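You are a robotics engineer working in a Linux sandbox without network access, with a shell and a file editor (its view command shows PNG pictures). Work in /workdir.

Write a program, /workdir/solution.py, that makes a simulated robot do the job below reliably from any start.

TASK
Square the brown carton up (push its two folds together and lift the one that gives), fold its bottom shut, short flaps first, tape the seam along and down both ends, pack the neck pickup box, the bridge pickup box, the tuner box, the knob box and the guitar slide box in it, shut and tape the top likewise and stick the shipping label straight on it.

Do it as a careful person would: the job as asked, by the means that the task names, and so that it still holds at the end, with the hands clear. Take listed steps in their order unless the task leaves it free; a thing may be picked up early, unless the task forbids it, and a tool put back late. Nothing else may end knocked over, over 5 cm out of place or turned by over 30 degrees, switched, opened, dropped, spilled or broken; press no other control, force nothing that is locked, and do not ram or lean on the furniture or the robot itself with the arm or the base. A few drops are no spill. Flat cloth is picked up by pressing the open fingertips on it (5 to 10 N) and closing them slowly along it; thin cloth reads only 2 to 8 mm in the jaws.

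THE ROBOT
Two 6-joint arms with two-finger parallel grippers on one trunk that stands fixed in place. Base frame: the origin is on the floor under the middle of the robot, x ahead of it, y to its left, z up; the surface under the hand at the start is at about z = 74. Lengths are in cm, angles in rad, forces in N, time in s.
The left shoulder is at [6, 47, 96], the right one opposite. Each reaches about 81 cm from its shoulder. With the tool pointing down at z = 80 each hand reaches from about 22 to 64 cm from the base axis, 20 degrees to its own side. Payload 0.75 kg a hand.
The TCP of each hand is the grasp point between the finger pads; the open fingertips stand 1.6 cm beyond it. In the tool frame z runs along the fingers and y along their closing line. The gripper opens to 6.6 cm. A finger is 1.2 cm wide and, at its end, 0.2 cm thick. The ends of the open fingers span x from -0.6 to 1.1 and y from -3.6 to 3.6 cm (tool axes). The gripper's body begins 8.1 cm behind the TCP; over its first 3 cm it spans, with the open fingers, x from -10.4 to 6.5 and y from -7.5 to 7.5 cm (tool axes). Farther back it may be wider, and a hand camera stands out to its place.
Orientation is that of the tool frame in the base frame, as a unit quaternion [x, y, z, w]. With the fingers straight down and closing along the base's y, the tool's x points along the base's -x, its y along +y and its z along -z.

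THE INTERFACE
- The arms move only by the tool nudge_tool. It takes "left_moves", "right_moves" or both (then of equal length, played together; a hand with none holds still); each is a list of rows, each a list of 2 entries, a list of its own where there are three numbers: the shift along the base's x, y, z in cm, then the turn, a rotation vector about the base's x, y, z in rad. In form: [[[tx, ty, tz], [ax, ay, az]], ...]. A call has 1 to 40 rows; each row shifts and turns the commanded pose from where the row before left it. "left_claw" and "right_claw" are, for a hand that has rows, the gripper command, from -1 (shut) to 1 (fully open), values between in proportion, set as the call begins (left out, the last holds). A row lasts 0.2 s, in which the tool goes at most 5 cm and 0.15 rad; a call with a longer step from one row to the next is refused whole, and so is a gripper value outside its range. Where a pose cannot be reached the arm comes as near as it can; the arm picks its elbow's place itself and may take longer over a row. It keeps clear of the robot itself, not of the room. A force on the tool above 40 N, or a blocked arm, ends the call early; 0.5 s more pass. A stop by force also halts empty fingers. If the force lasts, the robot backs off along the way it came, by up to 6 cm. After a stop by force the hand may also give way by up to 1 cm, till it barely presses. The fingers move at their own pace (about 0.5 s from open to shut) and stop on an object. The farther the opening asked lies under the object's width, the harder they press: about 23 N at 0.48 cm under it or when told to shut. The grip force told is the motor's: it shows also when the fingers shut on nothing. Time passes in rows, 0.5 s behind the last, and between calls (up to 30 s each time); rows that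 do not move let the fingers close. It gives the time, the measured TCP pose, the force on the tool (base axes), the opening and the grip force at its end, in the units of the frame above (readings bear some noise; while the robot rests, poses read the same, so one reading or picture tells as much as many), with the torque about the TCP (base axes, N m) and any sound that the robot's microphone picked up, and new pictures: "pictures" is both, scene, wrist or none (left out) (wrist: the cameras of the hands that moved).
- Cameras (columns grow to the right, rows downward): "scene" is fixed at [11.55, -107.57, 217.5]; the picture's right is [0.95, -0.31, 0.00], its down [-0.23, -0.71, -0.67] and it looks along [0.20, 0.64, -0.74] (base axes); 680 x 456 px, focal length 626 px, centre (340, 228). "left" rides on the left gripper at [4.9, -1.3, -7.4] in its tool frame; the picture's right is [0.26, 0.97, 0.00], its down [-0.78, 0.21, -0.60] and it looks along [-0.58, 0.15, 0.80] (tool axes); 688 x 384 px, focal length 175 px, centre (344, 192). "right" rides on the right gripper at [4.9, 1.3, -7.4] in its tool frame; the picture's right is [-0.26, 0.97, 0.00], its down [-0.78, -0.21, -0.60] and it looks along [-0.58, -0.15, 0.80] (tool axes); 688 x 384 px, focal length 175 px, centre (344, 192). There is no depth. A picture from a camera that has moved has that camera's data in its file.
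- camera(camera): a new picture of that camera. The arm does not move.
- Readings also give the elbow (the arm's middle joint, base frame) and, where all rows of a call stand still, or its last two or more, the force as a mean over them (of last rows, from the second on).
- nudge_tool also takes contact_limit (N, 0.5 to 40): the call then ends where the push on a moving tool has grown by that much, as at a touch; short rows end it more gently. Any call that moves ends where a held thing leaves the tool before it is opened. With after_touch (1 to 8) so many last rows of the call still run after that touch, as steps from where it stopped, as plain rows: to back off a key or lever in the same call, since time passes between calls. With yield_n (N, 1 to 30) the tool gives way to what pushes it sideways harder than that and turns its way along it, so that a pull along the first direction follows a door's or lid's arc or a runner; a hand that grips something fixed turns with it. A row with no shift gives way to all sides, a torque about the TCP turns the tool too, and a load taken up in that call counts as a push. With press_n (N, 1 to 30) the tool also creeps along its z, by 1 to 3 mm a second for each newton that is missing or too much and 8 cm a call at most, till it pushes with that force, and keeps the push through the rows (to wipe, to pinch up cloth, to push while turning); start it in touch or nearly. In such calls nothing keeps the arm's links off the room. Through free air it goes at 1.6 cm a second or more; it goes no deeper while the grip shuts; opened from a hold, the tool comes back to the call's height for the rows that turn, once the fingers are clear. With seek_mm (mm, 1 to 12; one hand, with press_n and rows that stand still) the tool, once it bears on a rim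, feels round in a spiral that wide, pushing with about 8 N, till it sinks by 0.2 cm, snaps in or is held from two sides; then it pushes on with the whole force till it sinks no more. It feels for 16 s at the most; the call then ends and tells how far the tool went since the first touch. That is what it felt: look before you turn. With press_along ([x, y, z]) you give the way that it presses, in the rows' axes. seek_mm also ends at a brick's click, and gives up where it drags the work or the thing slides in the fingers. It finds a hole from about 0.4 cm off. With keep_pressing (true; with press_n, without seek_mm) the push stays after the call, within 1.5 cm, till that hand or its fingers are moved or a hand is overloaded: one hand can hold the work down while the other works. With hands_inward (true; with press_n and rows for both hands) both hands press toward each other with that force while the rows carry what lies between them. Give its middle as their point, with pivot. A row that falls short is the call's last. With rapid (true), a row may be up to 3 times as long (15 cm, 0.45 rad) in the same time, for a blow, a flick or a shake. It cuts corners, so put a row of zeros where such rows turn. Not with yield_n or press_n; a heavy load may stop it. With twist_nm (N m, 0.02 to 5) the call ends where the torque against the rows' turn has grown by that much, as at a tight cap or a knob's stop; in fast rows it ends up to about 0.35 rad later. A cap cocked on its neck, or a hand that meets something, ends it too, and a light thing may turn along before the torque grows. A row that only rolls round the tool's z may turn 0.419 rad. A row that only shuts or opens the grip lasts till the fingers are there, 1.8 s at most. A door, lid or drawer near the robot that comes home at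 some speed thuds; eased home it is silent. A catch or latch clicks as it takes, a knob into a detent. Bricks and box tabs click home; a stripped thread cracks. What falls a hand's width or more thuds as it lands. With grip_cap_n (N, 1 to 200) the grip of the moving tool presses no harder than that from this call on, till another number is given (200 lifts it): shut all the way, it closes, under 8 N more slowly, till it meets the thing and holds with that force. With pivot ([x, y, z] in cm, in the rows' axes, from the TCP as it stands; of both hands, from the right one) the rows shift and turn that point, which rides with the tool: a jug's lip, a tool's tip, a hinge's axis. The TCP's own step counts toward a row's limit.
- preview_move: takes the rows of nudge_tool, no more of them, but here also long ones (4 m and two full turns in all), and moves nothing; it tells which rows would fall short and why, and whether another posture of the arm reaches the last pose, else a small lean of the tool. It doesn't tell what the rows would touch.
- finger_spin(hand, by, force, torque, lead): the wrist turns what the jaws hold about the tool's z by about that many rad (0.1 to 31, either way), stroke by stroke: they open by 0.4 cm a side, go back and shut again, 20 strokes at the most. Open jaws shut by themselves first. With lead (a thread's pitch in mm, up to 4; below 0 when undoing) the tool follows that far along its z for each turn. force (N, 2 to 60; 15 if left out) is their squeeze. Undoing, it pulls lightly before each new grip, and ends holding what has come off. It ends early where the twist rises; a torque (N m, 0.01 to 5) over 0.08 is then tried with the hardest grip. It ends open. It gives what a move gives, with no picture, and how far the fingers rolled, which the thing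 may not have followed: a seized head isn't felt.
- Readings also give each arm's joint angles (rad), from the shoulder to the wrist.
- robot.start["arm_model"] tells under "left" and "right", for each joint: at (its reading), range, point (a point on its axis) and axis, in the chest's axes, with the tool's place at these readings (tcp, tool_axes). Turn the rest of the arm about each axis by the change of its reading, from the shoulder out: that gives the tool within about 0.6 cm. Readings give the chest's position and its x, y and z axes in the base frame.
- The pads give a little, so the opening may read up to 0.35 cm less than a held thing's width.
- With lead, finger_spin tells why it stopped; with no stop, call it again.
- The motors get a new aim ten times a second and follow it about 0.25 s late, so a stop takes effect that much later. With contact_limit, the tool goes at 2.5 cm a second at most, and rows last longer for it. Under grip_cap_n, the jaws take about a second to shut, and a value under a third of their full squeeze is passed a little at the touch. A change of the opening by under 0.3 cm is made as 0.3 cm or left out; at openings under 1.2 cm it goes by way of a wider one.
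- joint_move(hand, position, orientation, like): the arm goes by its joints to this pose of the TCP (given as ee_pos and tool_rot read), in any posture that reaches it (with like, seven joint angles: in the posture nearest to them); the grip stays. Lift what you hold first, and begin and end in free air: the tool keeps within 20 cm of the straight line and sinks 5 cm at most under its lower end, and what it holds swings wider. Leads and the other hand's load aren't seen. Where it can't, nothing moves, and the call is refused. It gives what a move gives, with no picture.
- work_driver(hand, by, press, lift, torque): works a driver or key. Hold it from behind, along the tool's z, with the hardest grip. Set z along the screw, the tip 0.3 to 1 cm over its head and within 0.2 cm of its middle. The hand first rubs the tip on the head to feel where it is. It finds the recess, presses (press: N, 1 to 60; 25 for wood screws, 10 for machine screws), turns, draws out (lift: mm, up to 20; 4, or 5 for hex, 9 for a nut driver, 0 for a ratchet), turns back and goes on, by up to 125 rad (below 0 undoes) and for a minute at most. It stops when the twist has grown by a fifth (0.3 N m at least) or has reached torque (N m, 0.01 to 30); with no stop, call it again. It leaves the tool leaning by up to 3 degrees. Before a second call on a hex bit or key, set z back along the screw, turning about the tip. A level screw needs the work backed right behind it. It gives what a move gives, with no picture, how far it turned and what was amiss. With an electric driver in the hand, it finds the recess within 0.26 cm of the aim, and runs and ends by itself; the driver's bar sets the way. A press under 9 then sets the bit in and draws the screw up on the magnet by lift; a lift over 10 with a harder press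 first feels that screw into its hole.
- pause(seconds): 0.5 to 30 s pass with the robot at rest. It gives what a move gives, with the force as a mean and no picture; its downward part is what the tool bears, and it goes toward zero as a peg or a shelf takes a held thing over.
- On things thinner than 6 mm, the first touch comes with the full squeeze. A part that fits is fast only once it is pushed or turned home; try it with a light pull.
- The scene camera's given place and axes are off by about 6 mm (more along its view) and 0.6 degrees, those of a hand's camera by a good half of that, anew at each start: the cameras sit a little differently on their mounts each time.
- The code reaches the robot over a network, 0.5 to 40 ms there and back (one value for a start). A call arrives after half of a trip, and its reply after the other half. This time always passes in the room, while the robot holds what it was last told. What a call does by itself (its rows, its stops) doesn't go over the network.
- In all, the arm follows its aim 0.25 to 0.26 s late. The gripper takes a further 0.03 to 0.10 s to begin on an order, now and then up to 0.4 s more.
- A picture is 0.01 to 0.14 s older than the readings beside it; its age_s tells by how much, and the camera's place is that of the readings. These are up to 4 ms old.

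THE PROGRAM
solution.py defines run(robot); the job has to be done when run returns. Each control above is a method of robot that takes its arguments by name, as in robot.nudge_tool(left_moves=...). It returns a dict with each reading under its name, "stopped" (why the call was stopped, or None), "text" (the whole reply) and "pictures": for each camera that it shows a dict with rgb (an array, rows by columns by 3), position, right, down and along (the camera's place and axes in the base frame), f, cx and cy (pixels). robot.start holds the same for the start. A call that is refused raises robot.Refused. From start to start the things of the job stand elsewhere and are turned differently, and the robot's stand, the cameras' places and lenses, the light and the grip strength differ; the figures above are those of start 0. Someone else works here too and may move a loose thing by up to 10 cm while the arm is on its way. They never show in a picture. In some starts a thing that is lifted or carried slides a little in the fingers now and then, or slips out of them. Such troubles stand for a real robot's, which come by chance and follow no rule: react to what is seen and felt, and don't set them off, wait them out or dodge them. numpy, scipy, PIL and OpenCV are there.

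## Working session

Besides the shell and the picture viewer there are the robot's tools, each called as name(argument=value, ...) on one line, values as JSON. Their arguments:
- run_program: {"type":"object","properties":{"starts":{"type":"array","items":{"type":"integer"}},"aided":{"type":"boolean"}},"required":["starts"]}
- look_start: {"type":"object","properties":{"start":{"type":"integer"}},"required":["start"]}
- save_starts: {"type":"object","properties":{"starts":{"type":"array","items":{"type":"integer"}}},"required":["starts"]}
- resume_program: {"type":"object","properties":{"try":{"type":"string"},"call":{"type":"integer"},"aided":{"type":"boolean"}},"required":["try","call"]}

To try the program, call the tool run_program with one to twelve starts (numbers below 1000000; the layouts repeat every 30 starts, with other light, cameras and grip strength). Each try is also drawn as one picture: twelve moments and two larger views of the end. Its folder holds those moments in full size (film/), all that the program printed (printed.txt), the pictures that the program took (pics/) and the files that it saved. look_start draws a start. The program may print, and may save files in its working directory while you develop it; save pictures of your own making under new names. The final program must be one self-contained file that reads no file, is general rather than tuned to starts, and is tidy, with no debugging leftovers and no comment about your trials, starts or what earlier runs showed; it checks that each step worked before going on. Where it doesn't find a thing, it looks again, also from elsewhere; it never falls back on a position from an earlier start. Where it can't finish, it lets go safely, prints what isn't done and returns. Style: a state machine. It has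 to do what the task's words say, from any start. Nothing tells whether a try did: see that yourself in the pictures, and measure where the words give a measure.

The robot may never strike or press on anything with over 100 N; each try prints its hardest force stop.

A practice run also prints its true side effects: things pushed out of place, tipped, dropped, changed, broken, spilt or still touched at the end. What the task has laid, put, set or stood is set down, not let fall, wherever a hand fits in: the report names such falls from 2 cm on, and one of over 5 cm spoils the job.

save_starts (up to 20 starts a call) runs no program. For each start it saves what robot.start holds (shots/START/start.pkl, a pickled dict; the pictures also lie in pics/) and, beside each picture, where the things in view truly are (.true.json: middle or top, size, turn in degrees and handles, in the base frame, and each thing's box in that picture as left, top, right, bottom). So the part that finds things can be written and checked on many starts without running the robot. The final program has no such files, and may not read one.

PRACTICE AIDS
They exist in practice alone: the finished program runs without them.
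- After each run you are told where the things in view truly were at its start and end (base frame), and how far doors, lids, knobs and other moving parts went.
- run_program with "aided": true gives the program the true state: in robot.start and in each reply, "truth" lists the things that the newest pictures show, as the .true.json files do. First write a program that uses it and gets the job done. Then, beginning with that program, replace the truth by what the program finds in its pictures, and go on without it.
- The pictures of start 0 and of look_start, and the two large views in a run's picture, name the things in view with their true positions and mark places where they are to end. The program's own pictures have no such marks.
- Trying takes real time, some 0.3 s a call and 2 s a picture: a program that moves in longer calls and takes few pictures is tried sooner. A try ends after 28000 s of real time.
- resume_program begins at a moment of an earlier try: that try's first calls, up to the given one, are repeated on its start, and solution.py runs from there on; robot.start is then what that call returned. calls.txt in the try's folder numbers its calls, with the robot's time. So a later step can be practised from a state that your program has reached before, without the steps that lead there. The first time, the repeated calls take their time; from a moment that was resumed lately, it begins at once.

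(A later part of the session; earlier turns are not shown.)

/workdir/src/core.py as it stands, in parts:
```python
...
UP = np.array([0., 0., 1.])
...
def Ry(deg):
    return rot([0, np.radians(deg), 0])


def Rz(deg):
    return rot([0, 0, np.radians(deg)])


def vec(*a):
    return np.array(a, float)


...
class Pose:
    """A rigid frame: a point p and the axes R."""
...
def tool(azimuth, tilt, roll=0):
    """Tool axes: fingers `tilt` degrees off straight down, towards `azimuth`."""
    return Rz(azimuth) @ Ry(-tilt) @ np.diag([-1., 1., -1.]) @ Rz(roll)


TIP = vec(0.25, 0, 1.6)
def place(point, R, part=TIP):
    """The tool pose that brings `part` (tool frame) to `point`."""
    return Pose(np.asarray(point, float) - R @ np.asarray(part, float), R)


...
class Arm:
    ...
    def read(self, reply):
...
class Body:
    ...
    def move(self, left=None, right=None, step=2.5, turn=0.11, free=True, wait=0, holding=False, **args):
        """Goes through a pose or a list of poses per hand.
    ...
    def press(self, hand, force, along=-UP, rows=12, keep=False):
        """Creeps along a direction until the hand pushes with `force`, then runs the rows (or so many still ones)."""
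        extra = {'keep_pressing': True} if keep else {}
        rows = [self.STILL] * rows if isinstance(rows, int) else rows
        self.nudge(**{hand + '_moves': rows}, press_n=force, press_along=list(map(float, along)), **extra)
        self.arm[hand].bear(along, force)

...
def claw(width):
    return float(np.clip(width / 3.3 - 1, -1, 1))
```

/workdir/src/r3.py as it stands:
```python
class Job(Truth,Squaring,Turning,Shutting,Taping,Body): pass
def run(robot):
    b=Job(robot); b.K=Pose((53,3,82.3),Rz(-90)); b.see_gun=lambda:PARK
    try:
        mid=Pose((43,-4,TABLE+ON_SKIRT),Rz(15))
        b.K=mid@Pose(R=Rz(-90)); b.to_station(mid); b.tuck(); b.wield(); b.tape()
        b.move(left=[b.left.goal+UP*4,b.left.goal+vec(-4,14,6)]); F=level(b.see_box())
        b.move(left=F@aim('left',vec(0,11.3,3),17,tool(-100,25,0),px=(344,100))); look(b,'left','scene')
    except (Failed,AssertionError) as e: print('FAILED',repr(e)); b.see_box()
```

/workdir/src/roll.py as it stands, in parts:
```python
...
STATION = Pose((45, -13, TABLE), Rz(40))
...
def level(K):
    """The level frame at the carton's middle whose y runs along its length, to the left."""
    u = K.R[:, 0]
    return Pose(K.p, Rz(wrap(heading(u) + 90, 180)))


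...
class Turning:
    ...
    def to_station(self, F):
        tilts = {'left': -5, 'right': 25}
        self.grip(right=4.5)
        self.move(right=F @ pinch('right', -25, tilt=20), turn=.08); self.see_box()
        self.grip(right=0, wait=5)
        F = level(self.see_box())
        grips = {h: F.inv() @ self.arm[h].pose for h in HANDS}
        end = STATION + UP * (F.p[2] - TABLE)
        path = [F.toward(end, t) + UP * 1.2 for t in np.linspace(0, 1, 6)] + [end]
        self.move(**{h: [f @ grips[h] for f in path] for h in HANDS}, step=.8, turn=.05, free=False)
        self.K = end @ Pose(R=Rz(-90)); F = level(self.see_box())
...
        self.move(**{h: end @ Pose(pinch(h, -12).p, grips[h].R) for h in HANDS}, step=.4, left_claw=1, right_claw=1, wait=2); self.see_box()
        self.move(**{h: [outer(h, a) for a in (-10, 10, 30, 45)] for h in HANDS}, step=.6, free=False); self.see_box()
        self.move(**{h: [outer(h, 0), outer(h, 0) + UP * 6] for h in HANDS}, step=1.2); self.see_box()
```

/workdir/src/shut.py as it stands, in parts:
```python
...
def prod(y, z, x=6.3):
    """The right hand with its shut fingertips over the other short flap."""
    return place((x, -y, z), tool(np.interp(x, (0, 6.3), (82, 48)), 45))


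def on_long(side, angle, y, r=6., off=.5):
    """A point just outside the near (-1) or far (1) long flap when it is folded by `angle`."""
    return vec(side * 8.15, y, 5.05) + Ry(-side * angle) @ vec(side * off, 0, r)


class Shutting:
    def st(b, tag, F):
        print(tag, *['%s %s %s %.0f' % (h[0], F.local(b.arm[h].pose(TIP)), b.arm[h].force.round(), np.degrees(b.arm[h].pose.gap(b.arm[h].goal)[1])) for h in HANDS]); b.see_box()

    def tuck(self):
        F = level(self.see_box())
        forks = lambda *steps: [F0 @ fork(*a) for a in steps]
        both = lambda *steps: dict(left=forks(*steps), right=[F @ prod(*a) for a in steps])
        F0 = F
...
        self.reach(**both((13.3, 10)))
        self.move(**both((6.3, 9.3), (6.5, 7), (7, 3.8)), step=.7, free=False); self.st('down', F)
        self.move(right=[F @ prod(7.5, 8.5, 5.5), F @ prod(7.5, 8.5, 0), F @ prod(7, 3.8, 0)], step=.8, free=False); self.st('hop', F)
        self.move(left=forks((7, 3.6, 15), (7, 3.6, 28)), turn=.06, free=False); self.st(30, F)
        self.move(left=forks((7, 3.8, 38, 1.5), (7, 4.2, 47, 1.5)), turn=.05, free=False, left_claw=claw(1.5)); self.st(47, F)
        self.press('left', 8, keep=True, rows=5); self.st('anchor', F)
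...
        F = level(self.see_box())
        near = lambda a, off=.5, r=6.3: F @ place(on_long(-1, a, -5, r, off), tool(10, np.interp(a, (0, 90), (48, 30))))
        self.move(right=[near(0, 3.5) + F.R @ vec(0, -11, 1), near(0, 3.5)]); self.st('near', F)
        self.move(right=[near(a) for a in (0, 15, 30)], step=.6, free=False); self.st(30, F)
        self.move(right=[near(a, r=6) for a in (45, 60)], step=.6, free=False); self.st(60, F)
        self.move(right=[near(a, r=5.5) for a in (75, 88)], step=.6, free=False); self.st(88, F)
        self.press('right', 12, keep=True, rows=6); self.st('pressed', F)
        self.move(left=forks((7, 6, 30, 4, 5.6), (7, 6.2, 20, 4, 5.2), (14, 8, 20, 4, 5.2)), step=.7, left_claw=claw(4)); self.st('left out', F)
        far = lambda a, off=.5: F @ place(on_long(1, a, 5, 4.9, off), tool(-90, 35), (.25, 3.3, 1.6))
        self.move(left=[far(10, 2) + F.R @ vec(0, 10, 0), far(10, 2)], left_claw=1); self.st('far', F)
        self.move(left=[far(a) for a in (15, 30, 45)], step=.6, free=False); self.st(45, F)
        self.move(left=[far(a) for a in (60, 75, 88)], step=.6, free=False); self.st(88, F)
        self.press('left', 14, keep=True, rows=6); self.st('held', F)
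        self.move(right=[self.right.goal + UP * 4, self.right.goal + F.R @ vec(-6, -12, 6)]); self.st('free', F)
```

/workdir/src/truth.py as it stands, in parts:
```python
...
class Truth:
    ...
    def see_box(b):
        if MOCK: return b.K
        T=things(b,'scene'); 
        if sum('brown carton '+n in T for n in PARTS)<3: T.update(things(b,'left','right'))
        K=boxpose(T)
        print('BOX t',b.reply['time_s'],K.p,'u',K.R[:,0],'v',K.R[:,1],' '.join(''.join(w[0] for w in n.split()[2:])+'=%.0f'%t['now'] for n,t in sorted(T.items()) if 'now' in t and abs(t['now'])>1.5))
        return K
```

```bash
cd /workdir && python3 - <<'EOF'
s=open('src/shut.py').read()
i=s.index("        self.move(**both((6.3, 9.3)"); j=s.index("        far = lambda a")
s=s[:i]+'''        self.move(**both((6.3, 9.3), (6.5, 7), (7, 4.3)), step=.7, free=False); self.st('down', F)
        self.move(right=[F @ prod(7.5, 8, 5.5), F @ prod(7.5, 8, 0), F @ prod(7, 4.3, 0)], step=.8, free=False); self.st('hop', F)
        F = F0 = level(self.see_box())
        astride = lambda a, y=8.: F @ place(on_long(1, a, y, 2.4, 0), Ry(-a) @ tool(-90, 58), TIP)
        self.move(left=forks((7.5, 4.3, 15), (8, 4.5, 28, 2.5)), turn=.06, free=False, left_claw=claw(2.5)); self.st(30, F)
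        self.move(left=astride(36), step=.4, turn=.05, free=False, left_claw=-1, wait=3); self.st(36, F)
        self.press('left', 8, keep=True, rows=5); self.st('anchor', F)
        self.move(right=[F @ prod(7.5, 7, 0), F @ prod(14, 8, -3)], step=1); self.st('out', F)
        F = level(self.see_box())
        near = lambda a, off=.5, r=6.3: F @ place(on_long(-1, a, 0, r, off), tool(35, np.interp(a, (0, 90), (50, 38))))
        self.move(right=[near(0, 3.5) + F.R @ vec(0, -14, 1), near(0, 3.5)]); self.st('near', F)
        self.move(right=[near(a) for a in (0, 15, 30)], step=.6, free=False); self.st(30, F)
        self.move(right=[near(a, r=6) for a in (45, 60)], step=.6, free=False); self.st(60, F)
        self.move(right=[near(a, r=5.5) for a in (75, 88)], step=.6, free=False); self.st(88, F)
        self.press('right', 16, keep=True, rows=6); self.st('pressed', F)
        self.move(left=[astride(30) + UP, astride(22, 15) + UP * 3], step=.7, left_claw=claw(4)); self.st('left out', F)
        F = level(self.see_box())
'''+s[j:]
open('src/shut.py','w').write(s)
s=open('src/roll.py').read()
s=s.replace("(-10, 10, 30, 45)","(-10, 10, 30, 55)")
open('src/roll.py','w').write(s)
s=open('src/r3.py').read()
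s=s.replace("b.K=mid@Pose(R=Rz(-90)); b.to_station(mid); ","b.K=STATION@Pose((0,0,13.1),Rz(-90)); ")
open('src/r3.py','w').write(s)
EOF
./mk.sh src/square.py src/truth.py src/roll.py src/shut.py src/tape.py src/r3.py; eval "$(cat /tmp/q) python3 mock.py 7"; grep " 130.0 " runs/074_start7/calls.txt
```

```text
mock: arms both ['tuck:590', 'move:244'] 1.9
mock: arms both ['tuck:591', 'move:244'] 0.5
mock: arms both ['tuck:592', 'press:307'] 0.7
mock: arms both ['tuck:593', 'move:244'] 0.7
mock ok 61 calls 152 s
78 130.0 s nudge_tool
79 130.0 s camera
80 130.0 s camera
```

```bash
cd /workdir; ls; ls runs | tail -5; cat src/core.py
```

```text
__pycache__
c.py
cat2.py
geo.py
kin.py
last.sh
log.txt
mk.sh
mock.py
mont.py
pics
runs
shots
solution.py
src
start0
tab.py
top.py
util.py
070_start7
071_start7
072_start7
073_start7
074_start7
import re

import numpy as np
import cv2
from scipy.optimize import least_squares
from scipy.spatial.transform import Rotation

HANDS = ('left', 'right')
UP = np.array([0., 0., 1.])
TABLE = 74.0


# ---------------------------------------------------------------- geometry

def rot(v):
    return Rotation.from_rotvec(v).as_matrix()


def rotvec(R):
    return Rotation.from_matrix(R).as_rotvec()


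def Rx(deg):
    return rot([np.radians(deg), 0, 0])


def Ry(deg):
    return rot([0, np.radians(deg), 0])


def Rz(deg):
    return rot([0, 0, np.radians(deg)])


def vec(*a):
    return np.array(a, float)


def unit(v):
    return np.asarray(v, float) / np.linalg.norm(v)


def heading(v):
    return np.degrees(np.arctan2(v[1], v[0]))


def wrap(deg, period=360):
    return (deg + period / 2) % period - period / 2


class Pose:
    """A rigid frame: a point p and the axes R."""

    def __init__(self, p=(0, 0, 0), R=np.eye(3)):
        self.p, self.R = np.array(p, float), np.array(R, float)

    def __matmul__(self, other):
        return Pose(self.p + self.R @ other.p, self.R @ other.R)

    def __call__(self, *x):
        return np.asarray(x[0] if len(x) == 1 else x, float) @ self.R.T + self.p

    def __add__(self, shift):
        return Pose(self.p + shift, self.R)

    def __sub__(self, shift):
        return Pose(self.p - shift, self.R)

    def inv(self):
        return Pose(-self.R.T @ self.p, self.R.T)

    def local(self, x):
        return (np.asarray(x, float) - self.p) @ self.R

    def toward(self, other, t):
        return Pose(self.p + t * (other.p - self.p), rot(t * rotvec(other.R @ self.R.T)) @ self.R)

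    def gap(self, other):
        """Distance in cm and angle in rad to another pose."""
        return np.linalg.norm(other.p - self.p), np.linalg.norm(rotvec(other.R @ self.R.T))

    @property
    def yaw(self):
        return heading(self.R[:, 0])


def tool(azimuth, tilt, roll=0):
    """Tool axes: fingers `tilt` degrees off straight down, towards `azimuth`."""
    return Rz(azimuth) @ Ry(-tilt) @ np.diag([-1., 1., -1.]) @ Rz(roll)


TIP = vec(0.25, 0, 1.6)


def place(point, R, part=TIP):
    """The tool pose that brings `part` (tool frame) to `point`."""
    return Pose(np.asarray(point, float) - R @ np.asarray(part, float), R)


# ---------------------------------------------------------------- the arms

class Arm:
    """Kinematics of one arm, and the play that friction leaves in its joints."""
    UPPER, FORE, HAND, BEND = 30.59, 30.0, 19.98, 0.1965
    LOW = vec(-3.054, -1.815, 0.035, -3.054, -1.83, -3.054)
    HIGH = vec(3.054, 1.2217, 3.106, 3.054, 2.199, 3.054)

    def __init__(self, name):
        self.name = name
        self.shoulder = vec(6, 47 if name == 'left' else -47, 96)
        self.signs = vec(-1, 1, 1, -1, 1, -1) if name == 'left' else np.ones(6)
        self.q = self.sent = self.pose = self.goal = None

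    def read(self, reply):
        self.pose = Pose(reply[self.name + '_ee_pos'],
                         Rotation.from_quat(reply[self.name + '_tool_rot']).as_matrix())
        told = np.delete(reply[self.name + '_joint angles'], 2) * self.signs
        q = self.joints(self.pose, told)
        self.q = told if q is None else q
        self.width = reply[self.name + '_grip_width']
        self.force = np.array(reply[self.name + '_wrist_force'])

    def forward(self, q):
        a, b, base = q[1] + self.BEND, q[1] + q[2], rot([0, 0, q[0]])
        wrist = self.shoulder + base @ (self.UPPER * vec(np.sin(a), 0, np.cos(a))
                                        + self.FORE * vec(np.sin(b), 0, np.cos(b)))
        R = base @ rot([0, b, 0]) @ rot([0, 0, q[3]]) @ rot([0, q[4], 0]) @ rot([0, 0, q[5]])
        return Pose(wrist + self.HAND * R[:, 2], R)

    def joints(self, pose, near=None):
        """Joint angles for a pose (the wrist posture closest to `near`), or None."""
        w = pose.p - self.HAND * pose.R[:, 2] - self.shoulder
        c = (w @ w - self.UPPER ** 2 - self.FORE ** 2) / (2 * self.UPPER * self.FORE)
        if abs(c) > 1:
            return None
        yaw, e = np.arctan2(w[1], w[0]), np.arccos(c)
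        a = np.arctan2(np.hypot(w[0], w[1]), w[2]) - np.arctan2(self.FORE * np.sin(e), self.UPPER + self.FORE * c)
        M = (rot([0, 0, yaw]) @ rot([0, a + e, 0])).T @ pose.R
        q = vec(yaw, a - self.BEND, e + self.BEND, np.arctan2(M[1, 2], M[0, 2]),
                np.arccos(np.clip(M[2, 2], -1, 1)), np.arctan2(M[2, 1], -M[2, 0]))
        if near is None:
            return q
        flipped = q * [1, 1, 1, 1, -1, 1] + [0, 0, 0, np.pi, 0, np.pi]
        both = [near + wrap(x - near, 2 * np.pi) for x in (q, flipped)]
        return min(both, key=lambda x: np.abs(x - near).sum())

    def margin(self, pose):
        """How far (rad) the nearest joint is from its limit; negative out of reach."""
        q = self.joints(pose)
        if q is None:
            return -1.
        return min((q - self.LOW).min(), (self.HIGH - q).min(), q[2] - self.BEND - 0.25)

    def play(self, q):
        """Per joint: the sag under gravity and half the width of the friction band."""
        a = np.sin(q[1] + self.BEND)
        return vec(0, 22 * a - 6, 4, 0, 2, 0) * 1e-3, vec(3, 7 + 9.5 * abs(a), 7, 3, 3, 3) * 1e-3

    def rows(self, poses):
        """Rows that lead the tool through `poses`, each joint led past its friction."""
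        sag, band = self.play(self.q)
        q = anchor = self.joints(self.goal, self.q)
        side = np.clip((self.sent + sag - q) / band, -1, 1)
        last, rows = self.forward(self.sent), []
        for pose in poses:
            q = self.joints(pose, q)
            if q is None:
                raise Failed('the %s hand cannot reach %s' % (self.name, pose.p.round()))
            moved = np.abs(q - anchor) > 0.002
            side = np.where(moved, np.sign(q - anchor), side)
            anchor = np.where(moved, q, anchor)
            sag, band = self.play(q)
            self.sent = q - sag + side * band
            aim = self.forward(self.sent)
            rows.append([(aim.p - last.p).tolist(), rotvec(aim.R @ last.R.T).tolist()])
            last = aim
        self.goal, self.side = poses[-1], side
        return rows

    def relearn(self, before):
        """After a free move: explain the pose reached by the friction band alone."""
        sag, band = self.play(self.q)
        slid = (self.q - before) * self.side > 0.004
        inside = np.clip((self.sent + sag - self.q) / band, -0.8, 0.8)
        self.sent = self.q - sag + band * np.where(slid, self.side, inside)
        self.goal = self.pose

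    def bear(self, along, force):
        """After a press: the command lies beyond the friction band, in the pressing direction."""
        sag, band = self.play(self.q)
        J = np.array([self.forward(self.q + 1e-3 * e).p - self.forward(self.q).p for e in np.eye(6)]) * 10
        torque = J @ unit(along) * force
        self.side = np.clip(torque / 0.5, -1, 1)
        self.sent, self.goal = self.q - sag + band * self.side, self.pose

    def reset(self):
        self.sent, self.goal, self.side = self.q.copy(), self.pose, np.zeros(6)


class Failed(Exception):
    """A step did not work."""


class Body:
    """Both arms, moved by target poses."""
    STILL = [[0, 0, 0], [0, 0, 0]]

    def __init__(self, robot):
        self.robot = robot
        self.arm = {h: Arm(h) for h in HANDS}
        self.left, self.right = self.arm['left'], self.arm['right']
        self.take(robot.start)
        for arm in self.arm.values():
            arm.reset()

    def take(self, reply):
        self.reply = reply
        for arm in self.arm.values():
            arm.read(reply)
        return reply

    def nudge(self, **args):
        return self.take(self.robot.nudge_tool(**args))

    def move(self, left=None, right=None, step=2.5, turn=0.11, free=True, wait=0, holding=False, **args):
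        """Goes through a pose or a list of poses per hand.

        With `free` false the hand may bear on something, and what it falls short is kept as a push.
        """
        paths = {h: p if isinstance(p, list) else [p] for h, p in zip(HANDS, (left, right)) if p is not None}
        legs = max(map(len, paths.values()))
        paths = {h: [self.arm[h].goal] + p + p[-1:] * (legs - len(p)) for h, p in paths.items()}
        dense = {h: [] for h in paths}
        for i in range(legs):
            gaps = [p[i].gap(p[i + 1]) for p in paths.values()]
            n = int(np.ceil(max(max(d / step, a / turn, 1e-6) for d, a in gaps)))
            for h, p in paths.items():
                dense[h] += [p[i].toward(p[i + 1], (k + 1) / n) for k in range(n)]
        for h in dense:
            dense[h] += dense[h][-1:] * wait
        done = 0
        while done < len(dense[h]):
            before = {h: self.arm[h].q for h in dense}
            self.nudge(**{h + '_moves': self.arm[h].rows(p[done:done + 40]) for h, p in dense.items()}, **args)
            why = self.reply['stopped'] or 'out of reach' in self.reply['text'] and 'a pose is out of reach'
            if not why:
                done += 40
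                continue
            for h in dense:
                self.arm[h].reset()
            if holding or 'left the tool' not in why:
                raise Failed(why)
            done += int(re.search(r'row (\d+)', why).group(1))
        if free:
            for h in dense:
                self.arm[h].relearn(before[h])

    def reach(self, left=None, right=None, tolerance=0.2, tries=3, **args):
        """A free move, corrected until the hands are within `tolerance` of their last poses."""
        self.move(left, right, **args)
        ends = {h: p[-1] if isinstance(p, list) else p for h, p in zip(HANDS, (left, right)) if p is not None}
        for _ in range(tries):
            off = {h: p for h, p in ends.items() if np.any(np.array(self.arm[h].pose.gap(p)) > [tolerance, 0.025])}
            if not off:
                break
            self.move(**off)

    def travel(self, height, left=None, right=None, **args):
        """Up to `height` (of the fingertips), across by the joints, and down to the poses."""
        paths = {}
        for h, end in zip(HANDS, (left, right)):
            if end is None:
                continue
            arm = self.arm[h]
            a, b = (p + UP * max(0, height - p(TIP)[2]) for p in (arm.goal, end))
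            qa, qb = arm.joints(a, arm.q), arm.joints(b)
            if qa is None or qb is None:
                raise Failed('the %s hand cannot reach %s' % (h, end.p.round()))
            across = [arm.forward(qa + (qb - qa) * t) for t in np.linspace(0, 1, 7)]
            paths[h] = [p + UP * max(0, height - p(TIP)[2]) for p in across] + [end]
        self.move(step=4, turn=0.13, **paths, **args)

    def swing(self, hand, pose, bend, **args):
        """Goes by the joints to a pose, with the wrist bent down (1) or up (-1)."""
        arm = self.arm[hand]
        start, end = arm.joints(arm.goal, arm.q), arm.joints(pose, vec(0, 0, 0, 0, bend, 0))
        if end is None:
            raise Failed('the %s hand cannot reach %s' % (hand, pose.p.round()))
        stations = [start, end]
        if start[4] * end[4] < 0:
            stations[1:1] = [np.r_[(start + t * (end - start))[:3], 0, side * .5, end[3] + end[5]] for t, side in ((.4, -bend), (.6, bend))]
        self.move(**{hand: [arm.forward(a + (b - a) * t) for a, b in zip(stations, stations[1:])
                            for t in np.linspace(0, 1, 2 + int(np.abs(b - a).max() / .35))[1:]]}, step=4, turn=.13, **args)

    def grip(self, wait=4, **claws):
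        """Sets the openings (cm; 0 shuts) of the named hands, which stay where they are."""
        args = {k: claws.pop(k) for k in list(claws) if k not in HANDS}
        for h, width in claws.items():
            args[h + '_claw'] = claw(width)
            args[h + '_moves'] = [self.STILL] * wait
        self.nudge(**args)

    def press(self, hand, force, along=-UP, rows=12, keep=False):
        """Creeps along a direction until the hand pushes with `force`, then runs the rows (or so many still ones)."""
        extra = {'keep_pressing': True} if keep else {}
        rows = [self.STILL] * rows if isinstance(rows, int) else rows
        self.nudge(**{hand + '_moves': rows}, press_n=force, press_along=list(map(float, along)), **extra)
        self.arm[hand].bear(along, force)

    def rub(self, hand, poses, force, along=-UP, keep=False, **args):
        """Goes through poses while pushing with `force` along a direction."""
        extra = {'keep_pressing': True} if keep else {}
        self.move(**{hand: poses}, free=False, press_n=force, press_along=list(map(float, along)), **extra, **args)
        self.arm[hand].bear(along, force)


def claw(width):
    return float(np.clip(width / 3.3 - 1, -1, 1))
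```

```bash
cd /workdir; cat src/square.py src/roll.py src/shut.py src/tape.py src/r3.py src/truth.py src/dev.py
```

```text
# ---------------------------------------------------------------- the job

LONG, WIDE, DEEP, FLAP = 22.6, 16.6, 10.1, 8.0
LOWER = vec(0.25, -3.3, 1.6)
REST = {'left': place((36, 36, 102), tool(-25, 10, 0)), 'right': place((36, -32, 102), tool(25, 10, 0))}
GRIP = place((-4.6, -1.76, -.9), tool(0, 35, 0), (0, 0, 0))
PARK = Pose((52, -64, 76.9), Rz(-50))
BENCH = Pose((50.5, 2, TABLE), Rz(-90))


class Squaring:
    def floor(self, hand, part=TIP):
        """Touches what lies under a fingertip; gives the height at which it is felt."""
        self.press(hand, 5)
        return self.arm[hand].pose(part)[2] - TABLE

    def take_gun(self):
        hold = self.see_gun() @ GRIP
        self.travel(90, right=hold + UP * 5, right_claw=claw(5.4))
        self.reach(right=hold, step=1)
        self.grip(right=0, wait=6); sh(self,'right','gun')
        self.move(right=hold + UP * 10)

    def lay_gun(self, spot):
        hold = spot @ GRIP
        self.travel(84, right=hold + UP * 1.5)
        self.press('right', 5); sh(self,'right','lay')
        self.grip(right=5.4)
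        self.move(right=hold + UP * 10)

    def carry_flat(self):
        middle = Pose((8, 0, 0))
        now, want = self.see_flat() @ middle, BENCH @ middle
        left = lambda u, w: place((u, 0, w), tool(25, 8, 0))
        right = lambda u, w: place((u, 0, w), tool(155, 18, 100))
        self.travel(86, left=now @ left(-20.6, 1.5), right=now @ right(21, 1.5), left_claw=-1, right_claw=-1)
        wl, wr = self.floor('left') + .1, self.floor('right') + .3; print('floors', wl, wr)
        self.move(left=now @ left(-20.6, wl), right=now @ right(21, wr))
        left, right = left(-18.3, wl), right(17.6, wr)
        self.move(left=now @ left, right=now @ right, step=.6, free=False); sh(self,'left',F=now); sh(self,'right',F=now)
        half = Pose((now.p[0], (now.p[1] + want.p[1]) / 2, TABLE), now.R)
        path = [half] + [half.toward(want, t) for t in (.25, .5, .75, 1)]
        self.move(left=[p @ left for p in path], right=[p @ right for p in path], step=.9, free=False); sh(self,'left',F=want); sh(self,'right',F=want)
        self.move(left=want @ (left + (-2.5, 0, 1)), right=want @ (right + (3, 0, 1)))
        P = self.see_flat(); print('carry', want.p - now.p, now.yaw, 'left over', P(middle.p) - want.p, P.yaw)

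    def open_tube(self):
        P = self.see_flat()
        U, V, Y = P.R[:, 0], P.R[:, 1], P.yaw + 90
        lift = tool(Y + 70, 20, 105)
        pin = lambda v, w: place(P(2.3, v, w), tool(Y, 54, 90))
        self.travel(84, left=pin(-9, 2.8), right=place(P(28.5, -3, 1.5), lift, LOWER), left_claw=-1, right_claw=1)
        low, floor = self.floor('left') - 1.15, self.floor('right', LOWER); print('floors', low, floor)
        self.move(left=[pin(-9, low + 3), pin(-14.2, low + 3)], right=place(P(28.5, -3, floor + .3), lift, LOWER))
        self.reach(left=pin(-14.2, low + .5), tolerance=.15)
        self.move(left=pin(-12.3, low + .45), step=.5)
        self.move(left=[pin(-11.7, low + .15), pin(-11.2, low - .2)], step=.2, free=False)
        self.press('left', 12, keep=True, rows=8); sh(self,'left','pin',F=P)
        P = self.see_flat()

        def arc(a):
            t = min(1, a / 45)
            R = tool(Y + 70, np.interp(a, (0, 30, 90, 150), (20, 50, 50, 32)), 105)
            return place(P(vec(11, -3, floor) + Ry(-a) @ vec(15.5 - 2 * t, 0, -.15 * t)), R, LOWER)
        self.move(right=arc(0) + UP * .2 - U * .3, step=.5, free=False)
        self.move(right=[arc(a) for a in (5, 10, 15, 20, 30, 45)], step=.7, free=False); ang(self,'45'); assert self.see_tube()[1]>25
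        angle = 45
        for _ in range(5):
            self.move(right=[arc(a) for a in np.linspace(angle, 136, 8)], step=1.3, free=False, wait=15); ang(self,'top')
            self.move(right=[arc(a) for a in np.linspace(136, 68, 8)], step=.9, free=False); ang(self,'rest')
            if self.see_tube()[1] > 88:
                break
            angle = 68
        self.move(right=self.right.goal + U * 4, left=[self.left.goal + UP, self.left.goal + UP * 6 - V * 3]); ang(self,'free')


SIDE = {'left': 1, 'right': -1}
STATION = Pose((45, -13, TABLE), Rz(40))
ON_SKIRT, ON_BOTTOM = DEEP / 2 + FLAP + .05, DEEP / 2 + .2


def level(K):
    """The level frame at the carton's middle whose y runs along its length, to the left."""
    u = K.R[:, 0]
    return Pose(K.p, Rz(wrap(heading(u) + 90, 180)))


def clasp(hand, out=0., lean=22, around=4):
    """The pose of a hand whose fingertips bear on an end wall, in the level frame."""
    s = SIDE[hand]
    z = -Ry(around) @ vec(-np.sin(np.radians(lean)), s * np.cos(np.radians(lean)), 0)
    x = unit(z * z[1] * s - vec(0, s, 0))
    return place((0, s * (LONG / 2 + out), 0), np.column_stack([x, np.cross(z, x), z]), (.85, 0, 1.6))


def pinch(hand, bend=0., back=0., tilt=-14, x=2.5):
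    """The pose of a hand on a short flap of the upright carton, bent inward by `bend` degrees."""
    s = SIDE[hand]
    return Pose((x, s * 11.15, 4.7), Rx(s * bend)) @ Pose((0, 0, 5.6 + back), tool(0, tilt))


class Turning:
    def stand_up(self, end, bend):
        F = level(self.see_box()) @ Pose(R=Ry(-90))
        both = lambda *frames, **how: {h: [f @ pinch(h, **how) for f in frames] for h in HANDS}
        self.travel(92, **{h: p[0] for h, p in both(F, back=6.5).items()}, left_claw=claw(5), right_claw=claw(5))
        self.reach(**both(F), step=1.2)
        self.grip(left=0, right=0, wait=6); sh(self,'left',F=F); sh(self,'right',F=F); self.see_box()
        high = TABLE + 17
        a, b = F + UP * (high - F.p[2]), end + UP * (high - end.p[2])
        self.move(**both(a), step=1.2); self.K = a @ Pose(R=Rz(-90)); assert self.see_box().p[2] > high - 3
        self.move(**{h: [(a.toward(b, t) - UP * 2 * t ** 3) @ pinch(h, -25 * t ** 3) for t in np.linspace(0, 1, 10)[1:]] for h in HANDS}, step=1.5, turn=.08); self.see_box()
        self.move(**both(end, bend=-25), step=.6, free=False); self.K = end @ Pose(R=Rz(-90)); self.see_box()

    def to_station(self, F):
        tilts = {'left': -5, 'right': 25}
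        self.grip(right=4.5)
        self.move(right=F @ pinch('right', -25, tilt=20), turn=.08); self.see_box()
        self.grip(right=0, wait=5)
        F = level(self.see_box())
        grips = {h: F.inv() @ self.arm[h].pose for h in HANDS}
        end = STATION + UP * (F.p[2] - TABLE)
        path = [F.toward(end, t) + UP * 1.2 for t in np.linspace(0, 1, 6)] + [end]
        self.move(**{h: [f @ grips[h] for f in path] for h in HANDS}, step=.8, turn=.05, free=False)
        self.K = end @ Pose(R=Rz(-90)); F = level(self.see_box())
        outer = lambda h, a: F @ place(pinch(h, a, -1, x=2.5).p + vec(0, SIDE[h] * .2, 0), pinch(h, -40, tilt=tilts[h]).R, (.25, SIDE[h] * 3.3, 1.6))
        self.move(**{h: end @ Pose(pinch(h, -12).p, grips[h].R) for h in HANDS}, step=.4, left_claw=1, right_claw=1, wait=2); self.see_box()
        self.move(**{h: [outer(h, a) for a in (-10, 10, 30, 55)] for h in HANDS}, step=.6, free=False); self.see_box()
        self.move(**{h: [outer(h, 0), outer(h, 0) + UP * 6] for h in HANDS}, step=1.2); self.see_box()


def fork(y, z, lean=0., gap=3., x=6.3):
    """The left hand astride the far long flap, its inner fingertip at (x, y, z) over a short flap."""
    return place((x, y, z), Ry(-lean) @ tool(-90, 48), (.25, -gap / 2, 1.6))


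def prod(y, z, x=6.3):
    """The right hand with its shut fingertips over the other short flap."""
    return place((x, -y, z), tool(np.interp(x, (0, 6.3), (82, 48)), 45))


def on_long(side, angle, y, r=6., off=.5):
    """A point just outside the near (-1) or far (1) long flap when it is folded by `angle`."""
    return vec(side * 8.15, y, 5.05) + Ry(-side * angle) @ vec(side * off, 0, r)


class Shutting:
    def st(b, tag, F):
        print(tag, *['%s %s %s %.0f' % (h[0], F.local(b.arm[h].pose(TIP)), b.arm[h].force.round(), np.degrees(b.arm[h].pose.gap(b.arm[h].goal)[1])) for h in HANDS]); b.see_box()

    def tuck(self):
        F = level(self.see_box())
        forks = lambda *steps: [F0 @ fork(*a) for a in steps]
        both = lambda *steps: dict(left=forks(*steps), right=[F @ prod(*a) for a in steps])
        F0 = F
        self.move(**both((15, 14.5), (14, 10)), left_claw=claw(3), right_claw=-1)
        self.reach(**both((13.3, 10)))
        self.move(**both((6.3, 9.3), (6.5, 7), (7, 4.3)), step=.7, free=False); self.st('down', F)
        self.move(right=[F @ prod(7.5, 8, 5.5), F @ prod(7.5, 8, 0), F @ prod(7, 4.3, 0)], step=.8, free=False); self.st('hop', F)
        F = F0 = level(self.see_box())
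        astride = lambda a, y=8.: F @ place(on_long(1, a, y, 2.4, 0), Ry(-a) @ tool(-90, 58), TIP)
        self.move(left=forks((7.5, 4.3, 15), (8, 4.5, 28, 2.5)), turn=.06, free=False, left_claw=claw(2.5)); self.st(30, F)
        self.move(left=astride(36), step=.4, turn=.05, free=False, left_claw=-1, wait=3); self.st(36, F)
        self.press('left', 8, keep=True, rows=5); self.st('anchor', F)
        self.move(right=[F @ prod(7.5, 7, 0), F @ prod(14, 8, -3)], step=1); self.st('out', F)
        F = level(self.see_box())
        near = lambda a, off=.5, r=6.3: F @ place(on_long(-1, a, 0, r, off), tool(35, np.interp(a, (0, 90), (50, 38))))
        self.move(right=[near(0, 3.5) + F.R @ vec(0, -14, 1), near(0, 3.5)]); self.st('near', F)
        self.move(right=[near(a) for a in (0, 15, 30)], step=.6, free=False); self.st(30, F)
        self.move(right=[near(a, r=6) for a in (45, 60)], step=.6, free=False); self.st(60, F)
        self.move(right=[near(a, r=5.5) for a in (75, 88)], step=.6, free=False); self.st(88, F)
        self.press('right', 16, keep=True, rows=6); self.st('pressed', F)
        self.move(left=[astride(30) + UP, astride(22, 15) + UP * 3], step=.7, left_claw=claw(4)); self.st('left out', F)
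        F = level(self.see_box())
        far = lambda a, off=.5: F @ place(on_long(1, a, 5, 4.9, off), tool(-90, 35), (.25, 3.3, 1.6))
        self.move(left=[far(10, 2) + F.R @ vec(0, 10, 0), far(10, 2)], left_claw=1); self.st('far', F)
        self.move(left=[far(a) for a in (15, 30, 45)], step=.6, free=False); self.st(45, F)
        self.move(left=[far(a) for a in (60, 75, 88)], step=.6, free=False); self.st(88, F)
        self.press('left', 14, keep=True, rows=6); self.st('held', F)
        self.move(right=[self.right.goal + UP * 4, self.right.goal + F.R @ vec(-6, -12, 6)]); self.st('free', F)


ROLLER = vec(14.1, -5, 0)
WIELD = place((-4.6, -1.76, -.9), tool(0, 38, 180), (0, 0, 0))


def gun_at(roller, lean):
    """The upright gun with its roller at a point, its handle leaning `lean` degrees towards +y."""
    return place(roller, Rx(-lean) @ np.array([[0, 0, -1], [0, -1, 0], [-1, 0, 0.]]), ROLLER)


class Taping:
    def heard(b): return ' '.join(l for l in b.reply['text'].split('\n') if l.startswith('heard'))

    def roller_off(b, tag, F, *cams):
        G = b.right.pose @ WIELD.inv(); x = F.R.T @ G.R[:, 0]; read = F.local(G(ROLLER))
        g = things(b, *(cams or ('scene',))).get('red tape gun'); s = ''; true = None
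        if g and not MOCK:
            c, h = F.local(g['centre']), F.local(g['handles'][0]); d = h - c; L = np.degrees(np.arctan2(d[1], d[2])) - 10.6; a = np.radians(L)
            true = c + vec(-d[0] * 1.5, 5 * np.cos(a) - 14.1 * np.sin(a), -14.1 * np.cos(a) - 5 * np.sin(a)); s = 'true %s L=%.0f' % (true, L)
        print(tag, 't', b.reply['time_s'], 'roller', read, 'L=%.0f' % np.degrees(np.arctan2(-x[1], -x[2])), 'F', b.right.force.round(), 'w', b.right.width, s)
        if true is not None: b.off = true - read - (.2, 0, 0)

    def wield(self):
        hold = self.see_gun() @ WIELD
        self.travel(92, right=hold + UP * 5, right_claw=claw(5.4))
        self.reach(right=hold, step=1)
        self.grip(right=0, wait=6); sh(self,'right','gun')
        self.move(right=hold + UP * 22)

    def tape(self):
        F = level(self.see_box()); self.off = vec(0, 0, 0); Y = F.R[:, 1]
        at = lambda y, z, lean: F @ gun_at(vec(0, y, z) - self.off, lean) @ WIELD
        cal = lambda tag, *c: (self.roller_off(tag, F, *c), self.see_box())
        self.swing('right', at(-19, 10, -45), 1); cal('up')
        self.reach(right=at(-15.5, .3, -52)); cal('before', 'left', 'scene')
        self.reach(right=at(-13.6, .3, -52)); cal('close')
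        self.press('right', 6, Y); cal('wall', 'scene')
        self.rub('right', at(-12.6, 4, -52), 5, Y, step=.3); cal('up the wall')
        self.move(right=[at(-13, 6.8, -48), at(-11.8, 7.6, -35), at(-9.5, 7.4, -15)], step=.5, turn=.05); cal('over', 'left', 'scene')
        self.move(right=at(-9.3, 7, -15), step=.5)
        self.press('right', 5, rows=8); cal('top')
        self.rub('right', at(-2.5, 6.4, -15), 5, step=.3); cal('along', 'left', 'scene')
        L = self.left.goal
        hold = F @ place((6.3, 6, 5.3), tool(-140, 60, -45))
        self.move(left=[L + UP * 2, L + F.R @ vec(5, 4, 4), hold + F.R @ vec(2, 2, 3), hold + UP * 1.5], left_claw=-1); self.see_box()
        self.press('left', 16, keep=True); self.see_box(); sh(self,'left',F=F)
        self.rub('right', at(3, 6.4, -12), 5, step=.3); cal('along')
        self.rub('right', at(8, 6.4, -5), 5, step=.3); cal('along', 'left', 'scene')
        self.move(right=[at(9.5, 7.3, 10), at(12, 7.8, 35)], step=.5, turn=.05); cal('edge')
        self.move(right=[at(14.4, 6.5, 56), at(14.2, 3.5, 56)], step=.5, turn=.05); cal('round', 'left', 'scene')
        self.move(right=at(13.4, 3.5, 56), step=.4)
        self.press('right', 5, -Y); cal('wall')
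        self.rub('right', at(12.6, -1.5, 56), 5, -Y, step=.3); cal('down', 'left', 'scene')
        for lean in (50, 44, 38, 32, 26):
            self.move(right=at(13.2 + (56 - lean) * .04, -1.7, lean), step=.4, turn=.04); h = self.heard(); cal('tip %d' % lean)
            if 'snap' in h: break
        self.move(right=[at(17, -1, 40), at(17, 10, 35), at(5, 11, 0), at(-19, 10, -45)]); cal('away', 'left', 'scene')
class Job(Truth,Squaring,Turning,Shutting,Taping,Body): pass
def run(robot):
    b=Job(robot); b.K=Pose((53,3,82.3),Rz(-90)); b.see_gun=lambda:PARK
    try:
        mid=Pose((43,-4,TABLE+ON_SKIRT),Rz(15))
        b.K=STATION@Pose((0,0,13.1),Rz(-90)); b.tuck(); b.wield(); b.tape()
        b.move(left=[b.left.goal+UP*4,b.left.goal+vec(-4,14,6)]); F=level(b.see_box())
        b.move(left=F@aim('left',vec(0,11.3,3),17,tool(-100,25,0),px=(344,100))); look(b,'left','scene')
    except (Failed,AssertionError) as e: print('FAILED',repr(e)); b.see_box()
def things(b,*cams):
    T={}
    for c in cams or ('scene',):
        T.update({t['name']:t for t in look(b,c)['truth']})
    return T
def wall(b):
    """true frame of the front wall: u, v (toward the top), w (into the carton)"""
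    for cam in ('scene','left','right'):
        T=things(b,cam)
        g=lambda n:T.get('brown carton '+n)
        if 'brown carton' in T and T['brown carton']['tilt']<5:
            c=T['brown carton']; return Pose(vec(c['centre'][0],c['centre'][1],74),Rz(c['yaw'])),T
        if g('inside'):
            i=g('inside'); R=Rz(i['yaw'])
            return Pose(vec(i['top'][0],i['top'][1],74)+R@vec(0,4.5,0),R),T
PARTS={'front bottom flap':((0,-5.05,-8.15),(-1,0,0)),'front top flap':((0,5.05,-8.15),(1,0,0)),'back bottom flap':((0,-5.05,8.15),(1,0,0)),'back top flap':((0,5.05,8.15),(-1,0,0)),
 'right bottom flap':((11.15,-4.7,0),(0,0,-1)),'right top flap':((11.15,4.7,0),(0,0,1)),'left bottom flap':((-11.15,-4.7,0),(0,0,1)),'left top flap':((-11.15,4.7,0),(0,0,-1)),
 'right wall':((11.15,0,0),(0,-1,0)),'left wall':((-11.15,0,0),(0,-1,0)),'back wall':((0,0,8.15),(0,-1,0))}
def boxpose(T):
    A=[];B=[];a=[];bb=[]
    for n,(p,ax) in PARTS.items():
        t=T.get('brown carton '+n)
        if t: A.append(p);B.append(t['centre' if 'wall' in n else 'pivot']);a.append(ax);bb.append(t['axis'])
    A,B,a,bb=(np.array(x,float) for x in (A,B,a,bb))
    R=Rotation.align_vectors(np.vstack([B-B.mean(0),bb*8]),np.vstack([A-A.mean(0),a*8]))[0].as_matrix()
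    return Pose(B.mean(0)-R@A.mean(0),R)
class Truth:
    def see_flat(b): return wall(b)[0]
    def see_tube(b):
        P,T=wall(b)
        for n in ('right wall','left wall'):
            if 'brown carton '+n in T: return P,T['brown carton '+n]['now']
        return P,180-T['brown carton back wall']['now']
    def see_gun(b):
        for cam in ('scene','right','left'):
            t=things(b,cam).get('red tape gun')
            if t: return Pose(t['centre'],Rz(t['yaw']))
        return b.peek_gun()
    def peek_gun(b):
        b.travel(95,right=place((42,-30,95),tool(0,25,0)))
        t=things(b,'right','scene')['red tape gun']; return Pose(t['centre'],Rz(t['yaw']))
    def see_box(b):
        if MOCK: return b.K
        T=things(b,'scene'); 
        if sum('brown carton '+n in T for n in PARTS)<3: T.update(things(b,'left','right'))
        K=boxpose(T)
        print('BOX t',b.reply['time_s'],K.p,'u',K.R[:,0],'v',K.R[:,1],' '.join(''.join(w[0] for w in n.split()[2:])+'=%.0f'%t['now'] for n,t in sorted(T.items()) if 'now' in t and abs(t['now'])>1.5))
        return K

import builtins,pickle,json
MOCK=globals().get('MOCK',False)
np.set_printoptions(precision=2, suppress=True, linewidth=170, legacy='1.25')
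_LOG=open('log.txt','w')
def print(*a): builtins.print(*a,file=_LOG); _LOG.flush()
_take=Body.take
TRUTH={}
def take(s,o):
    _take(s,o)
    for t in o.get('truth',[]) or []: TRUTH[t['name']]=t
    if o.get('stopped'): print('STOP',o['stopped'][:90])
    extra=[l for l in o.get('text','').split('\n') if l and not l.startswith(('left_','right_','time_s','chest','left joints','right joints','truth','stopped','picture','stops so'))]
    if extra and o is not s.robot.start: print('  TXT',str(extra)[:400])
    return o
Body.take=take
def sh(b,h,tag='',part=TIP,F=None):
    a=b.arm[h]; p=a.pose(part)
    print(tag,h[0],'tip',(p if F is None else F.local(p)).round(2),'F',a.force.round(),'w',a.width)
def cart(b,tag=''):
    T={t['name']:t for t in b.reply['truth']}
    s=' '.join(''.join(w[0] for w in n.split()[2:])+'=%.0f'%t['now'] for n,t in sorted(T.items()) if 'now' in t)
    c=T.get('brown carton'); i=T.get('brown carton inside')
    print(tag,'t',b.reply['time_s'],s,(c['centre'],c['yaw'],c['tilt']) if c else '', (i['top'],i['yaw']) if i else '')
def look(b,*cams):
    for c in cams:
        o=b.robot.camera(camera=c)
        for t in o.get('truth',[]) or []: TRUTH[t['name']]=t
    return o
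CAMS={'left':(vec(4.9,-1.3,-7.4),np.array([[.26,.97,0],[-.78,.21,-.6],[-.58,.15,.8]])),'right':(vec(4.9,1.3,-7.4),np.array([[-.26,.97,0],[-.78,-.21,-.6],[-.58,-.15,.8]]))}
def aim(h,tgt,dist,R,px=(344,120)):
    c,A=CAMS[h]; d=unit(A.T@vec((px[0]-344)/175,(px[1]-192)/175,1))
    return place(tgt,R,c+dist*d)
def where(b):
    """true frame of the front wall (lying carton)"""
    o=look(b,'scene'); T={t['name']:t for t in o['truth']}
    if 'brown carton' in T:
        c=T['brown carton']; return Pose(vec(c['centre'][0],c['centre'][1],74),Rz(c['yaw']))
    i=T['brown carton inside']; R=Rz(i['yaw'])
    return Pose(vec(i['top'][0],i['top'][1],74)+R@vec(0,4.5,0),R)
def ang(b,tag=''):
    o=look(b,'scene'); T={t['name']:t for t in o['truth']}
    s=' '.join(''.join(w[0] for w in n.split()[2:])+'=%.0f'%t['now'] for n,t in sorted(T.items()) if 'now' in t and abs(t['now'])>1.5)
    c=T.get('brown carton')
    print(tag,'t',b.reply['time_s'],s,(c['centre'],c['yaw'],c['tilt']) if c else '')
```

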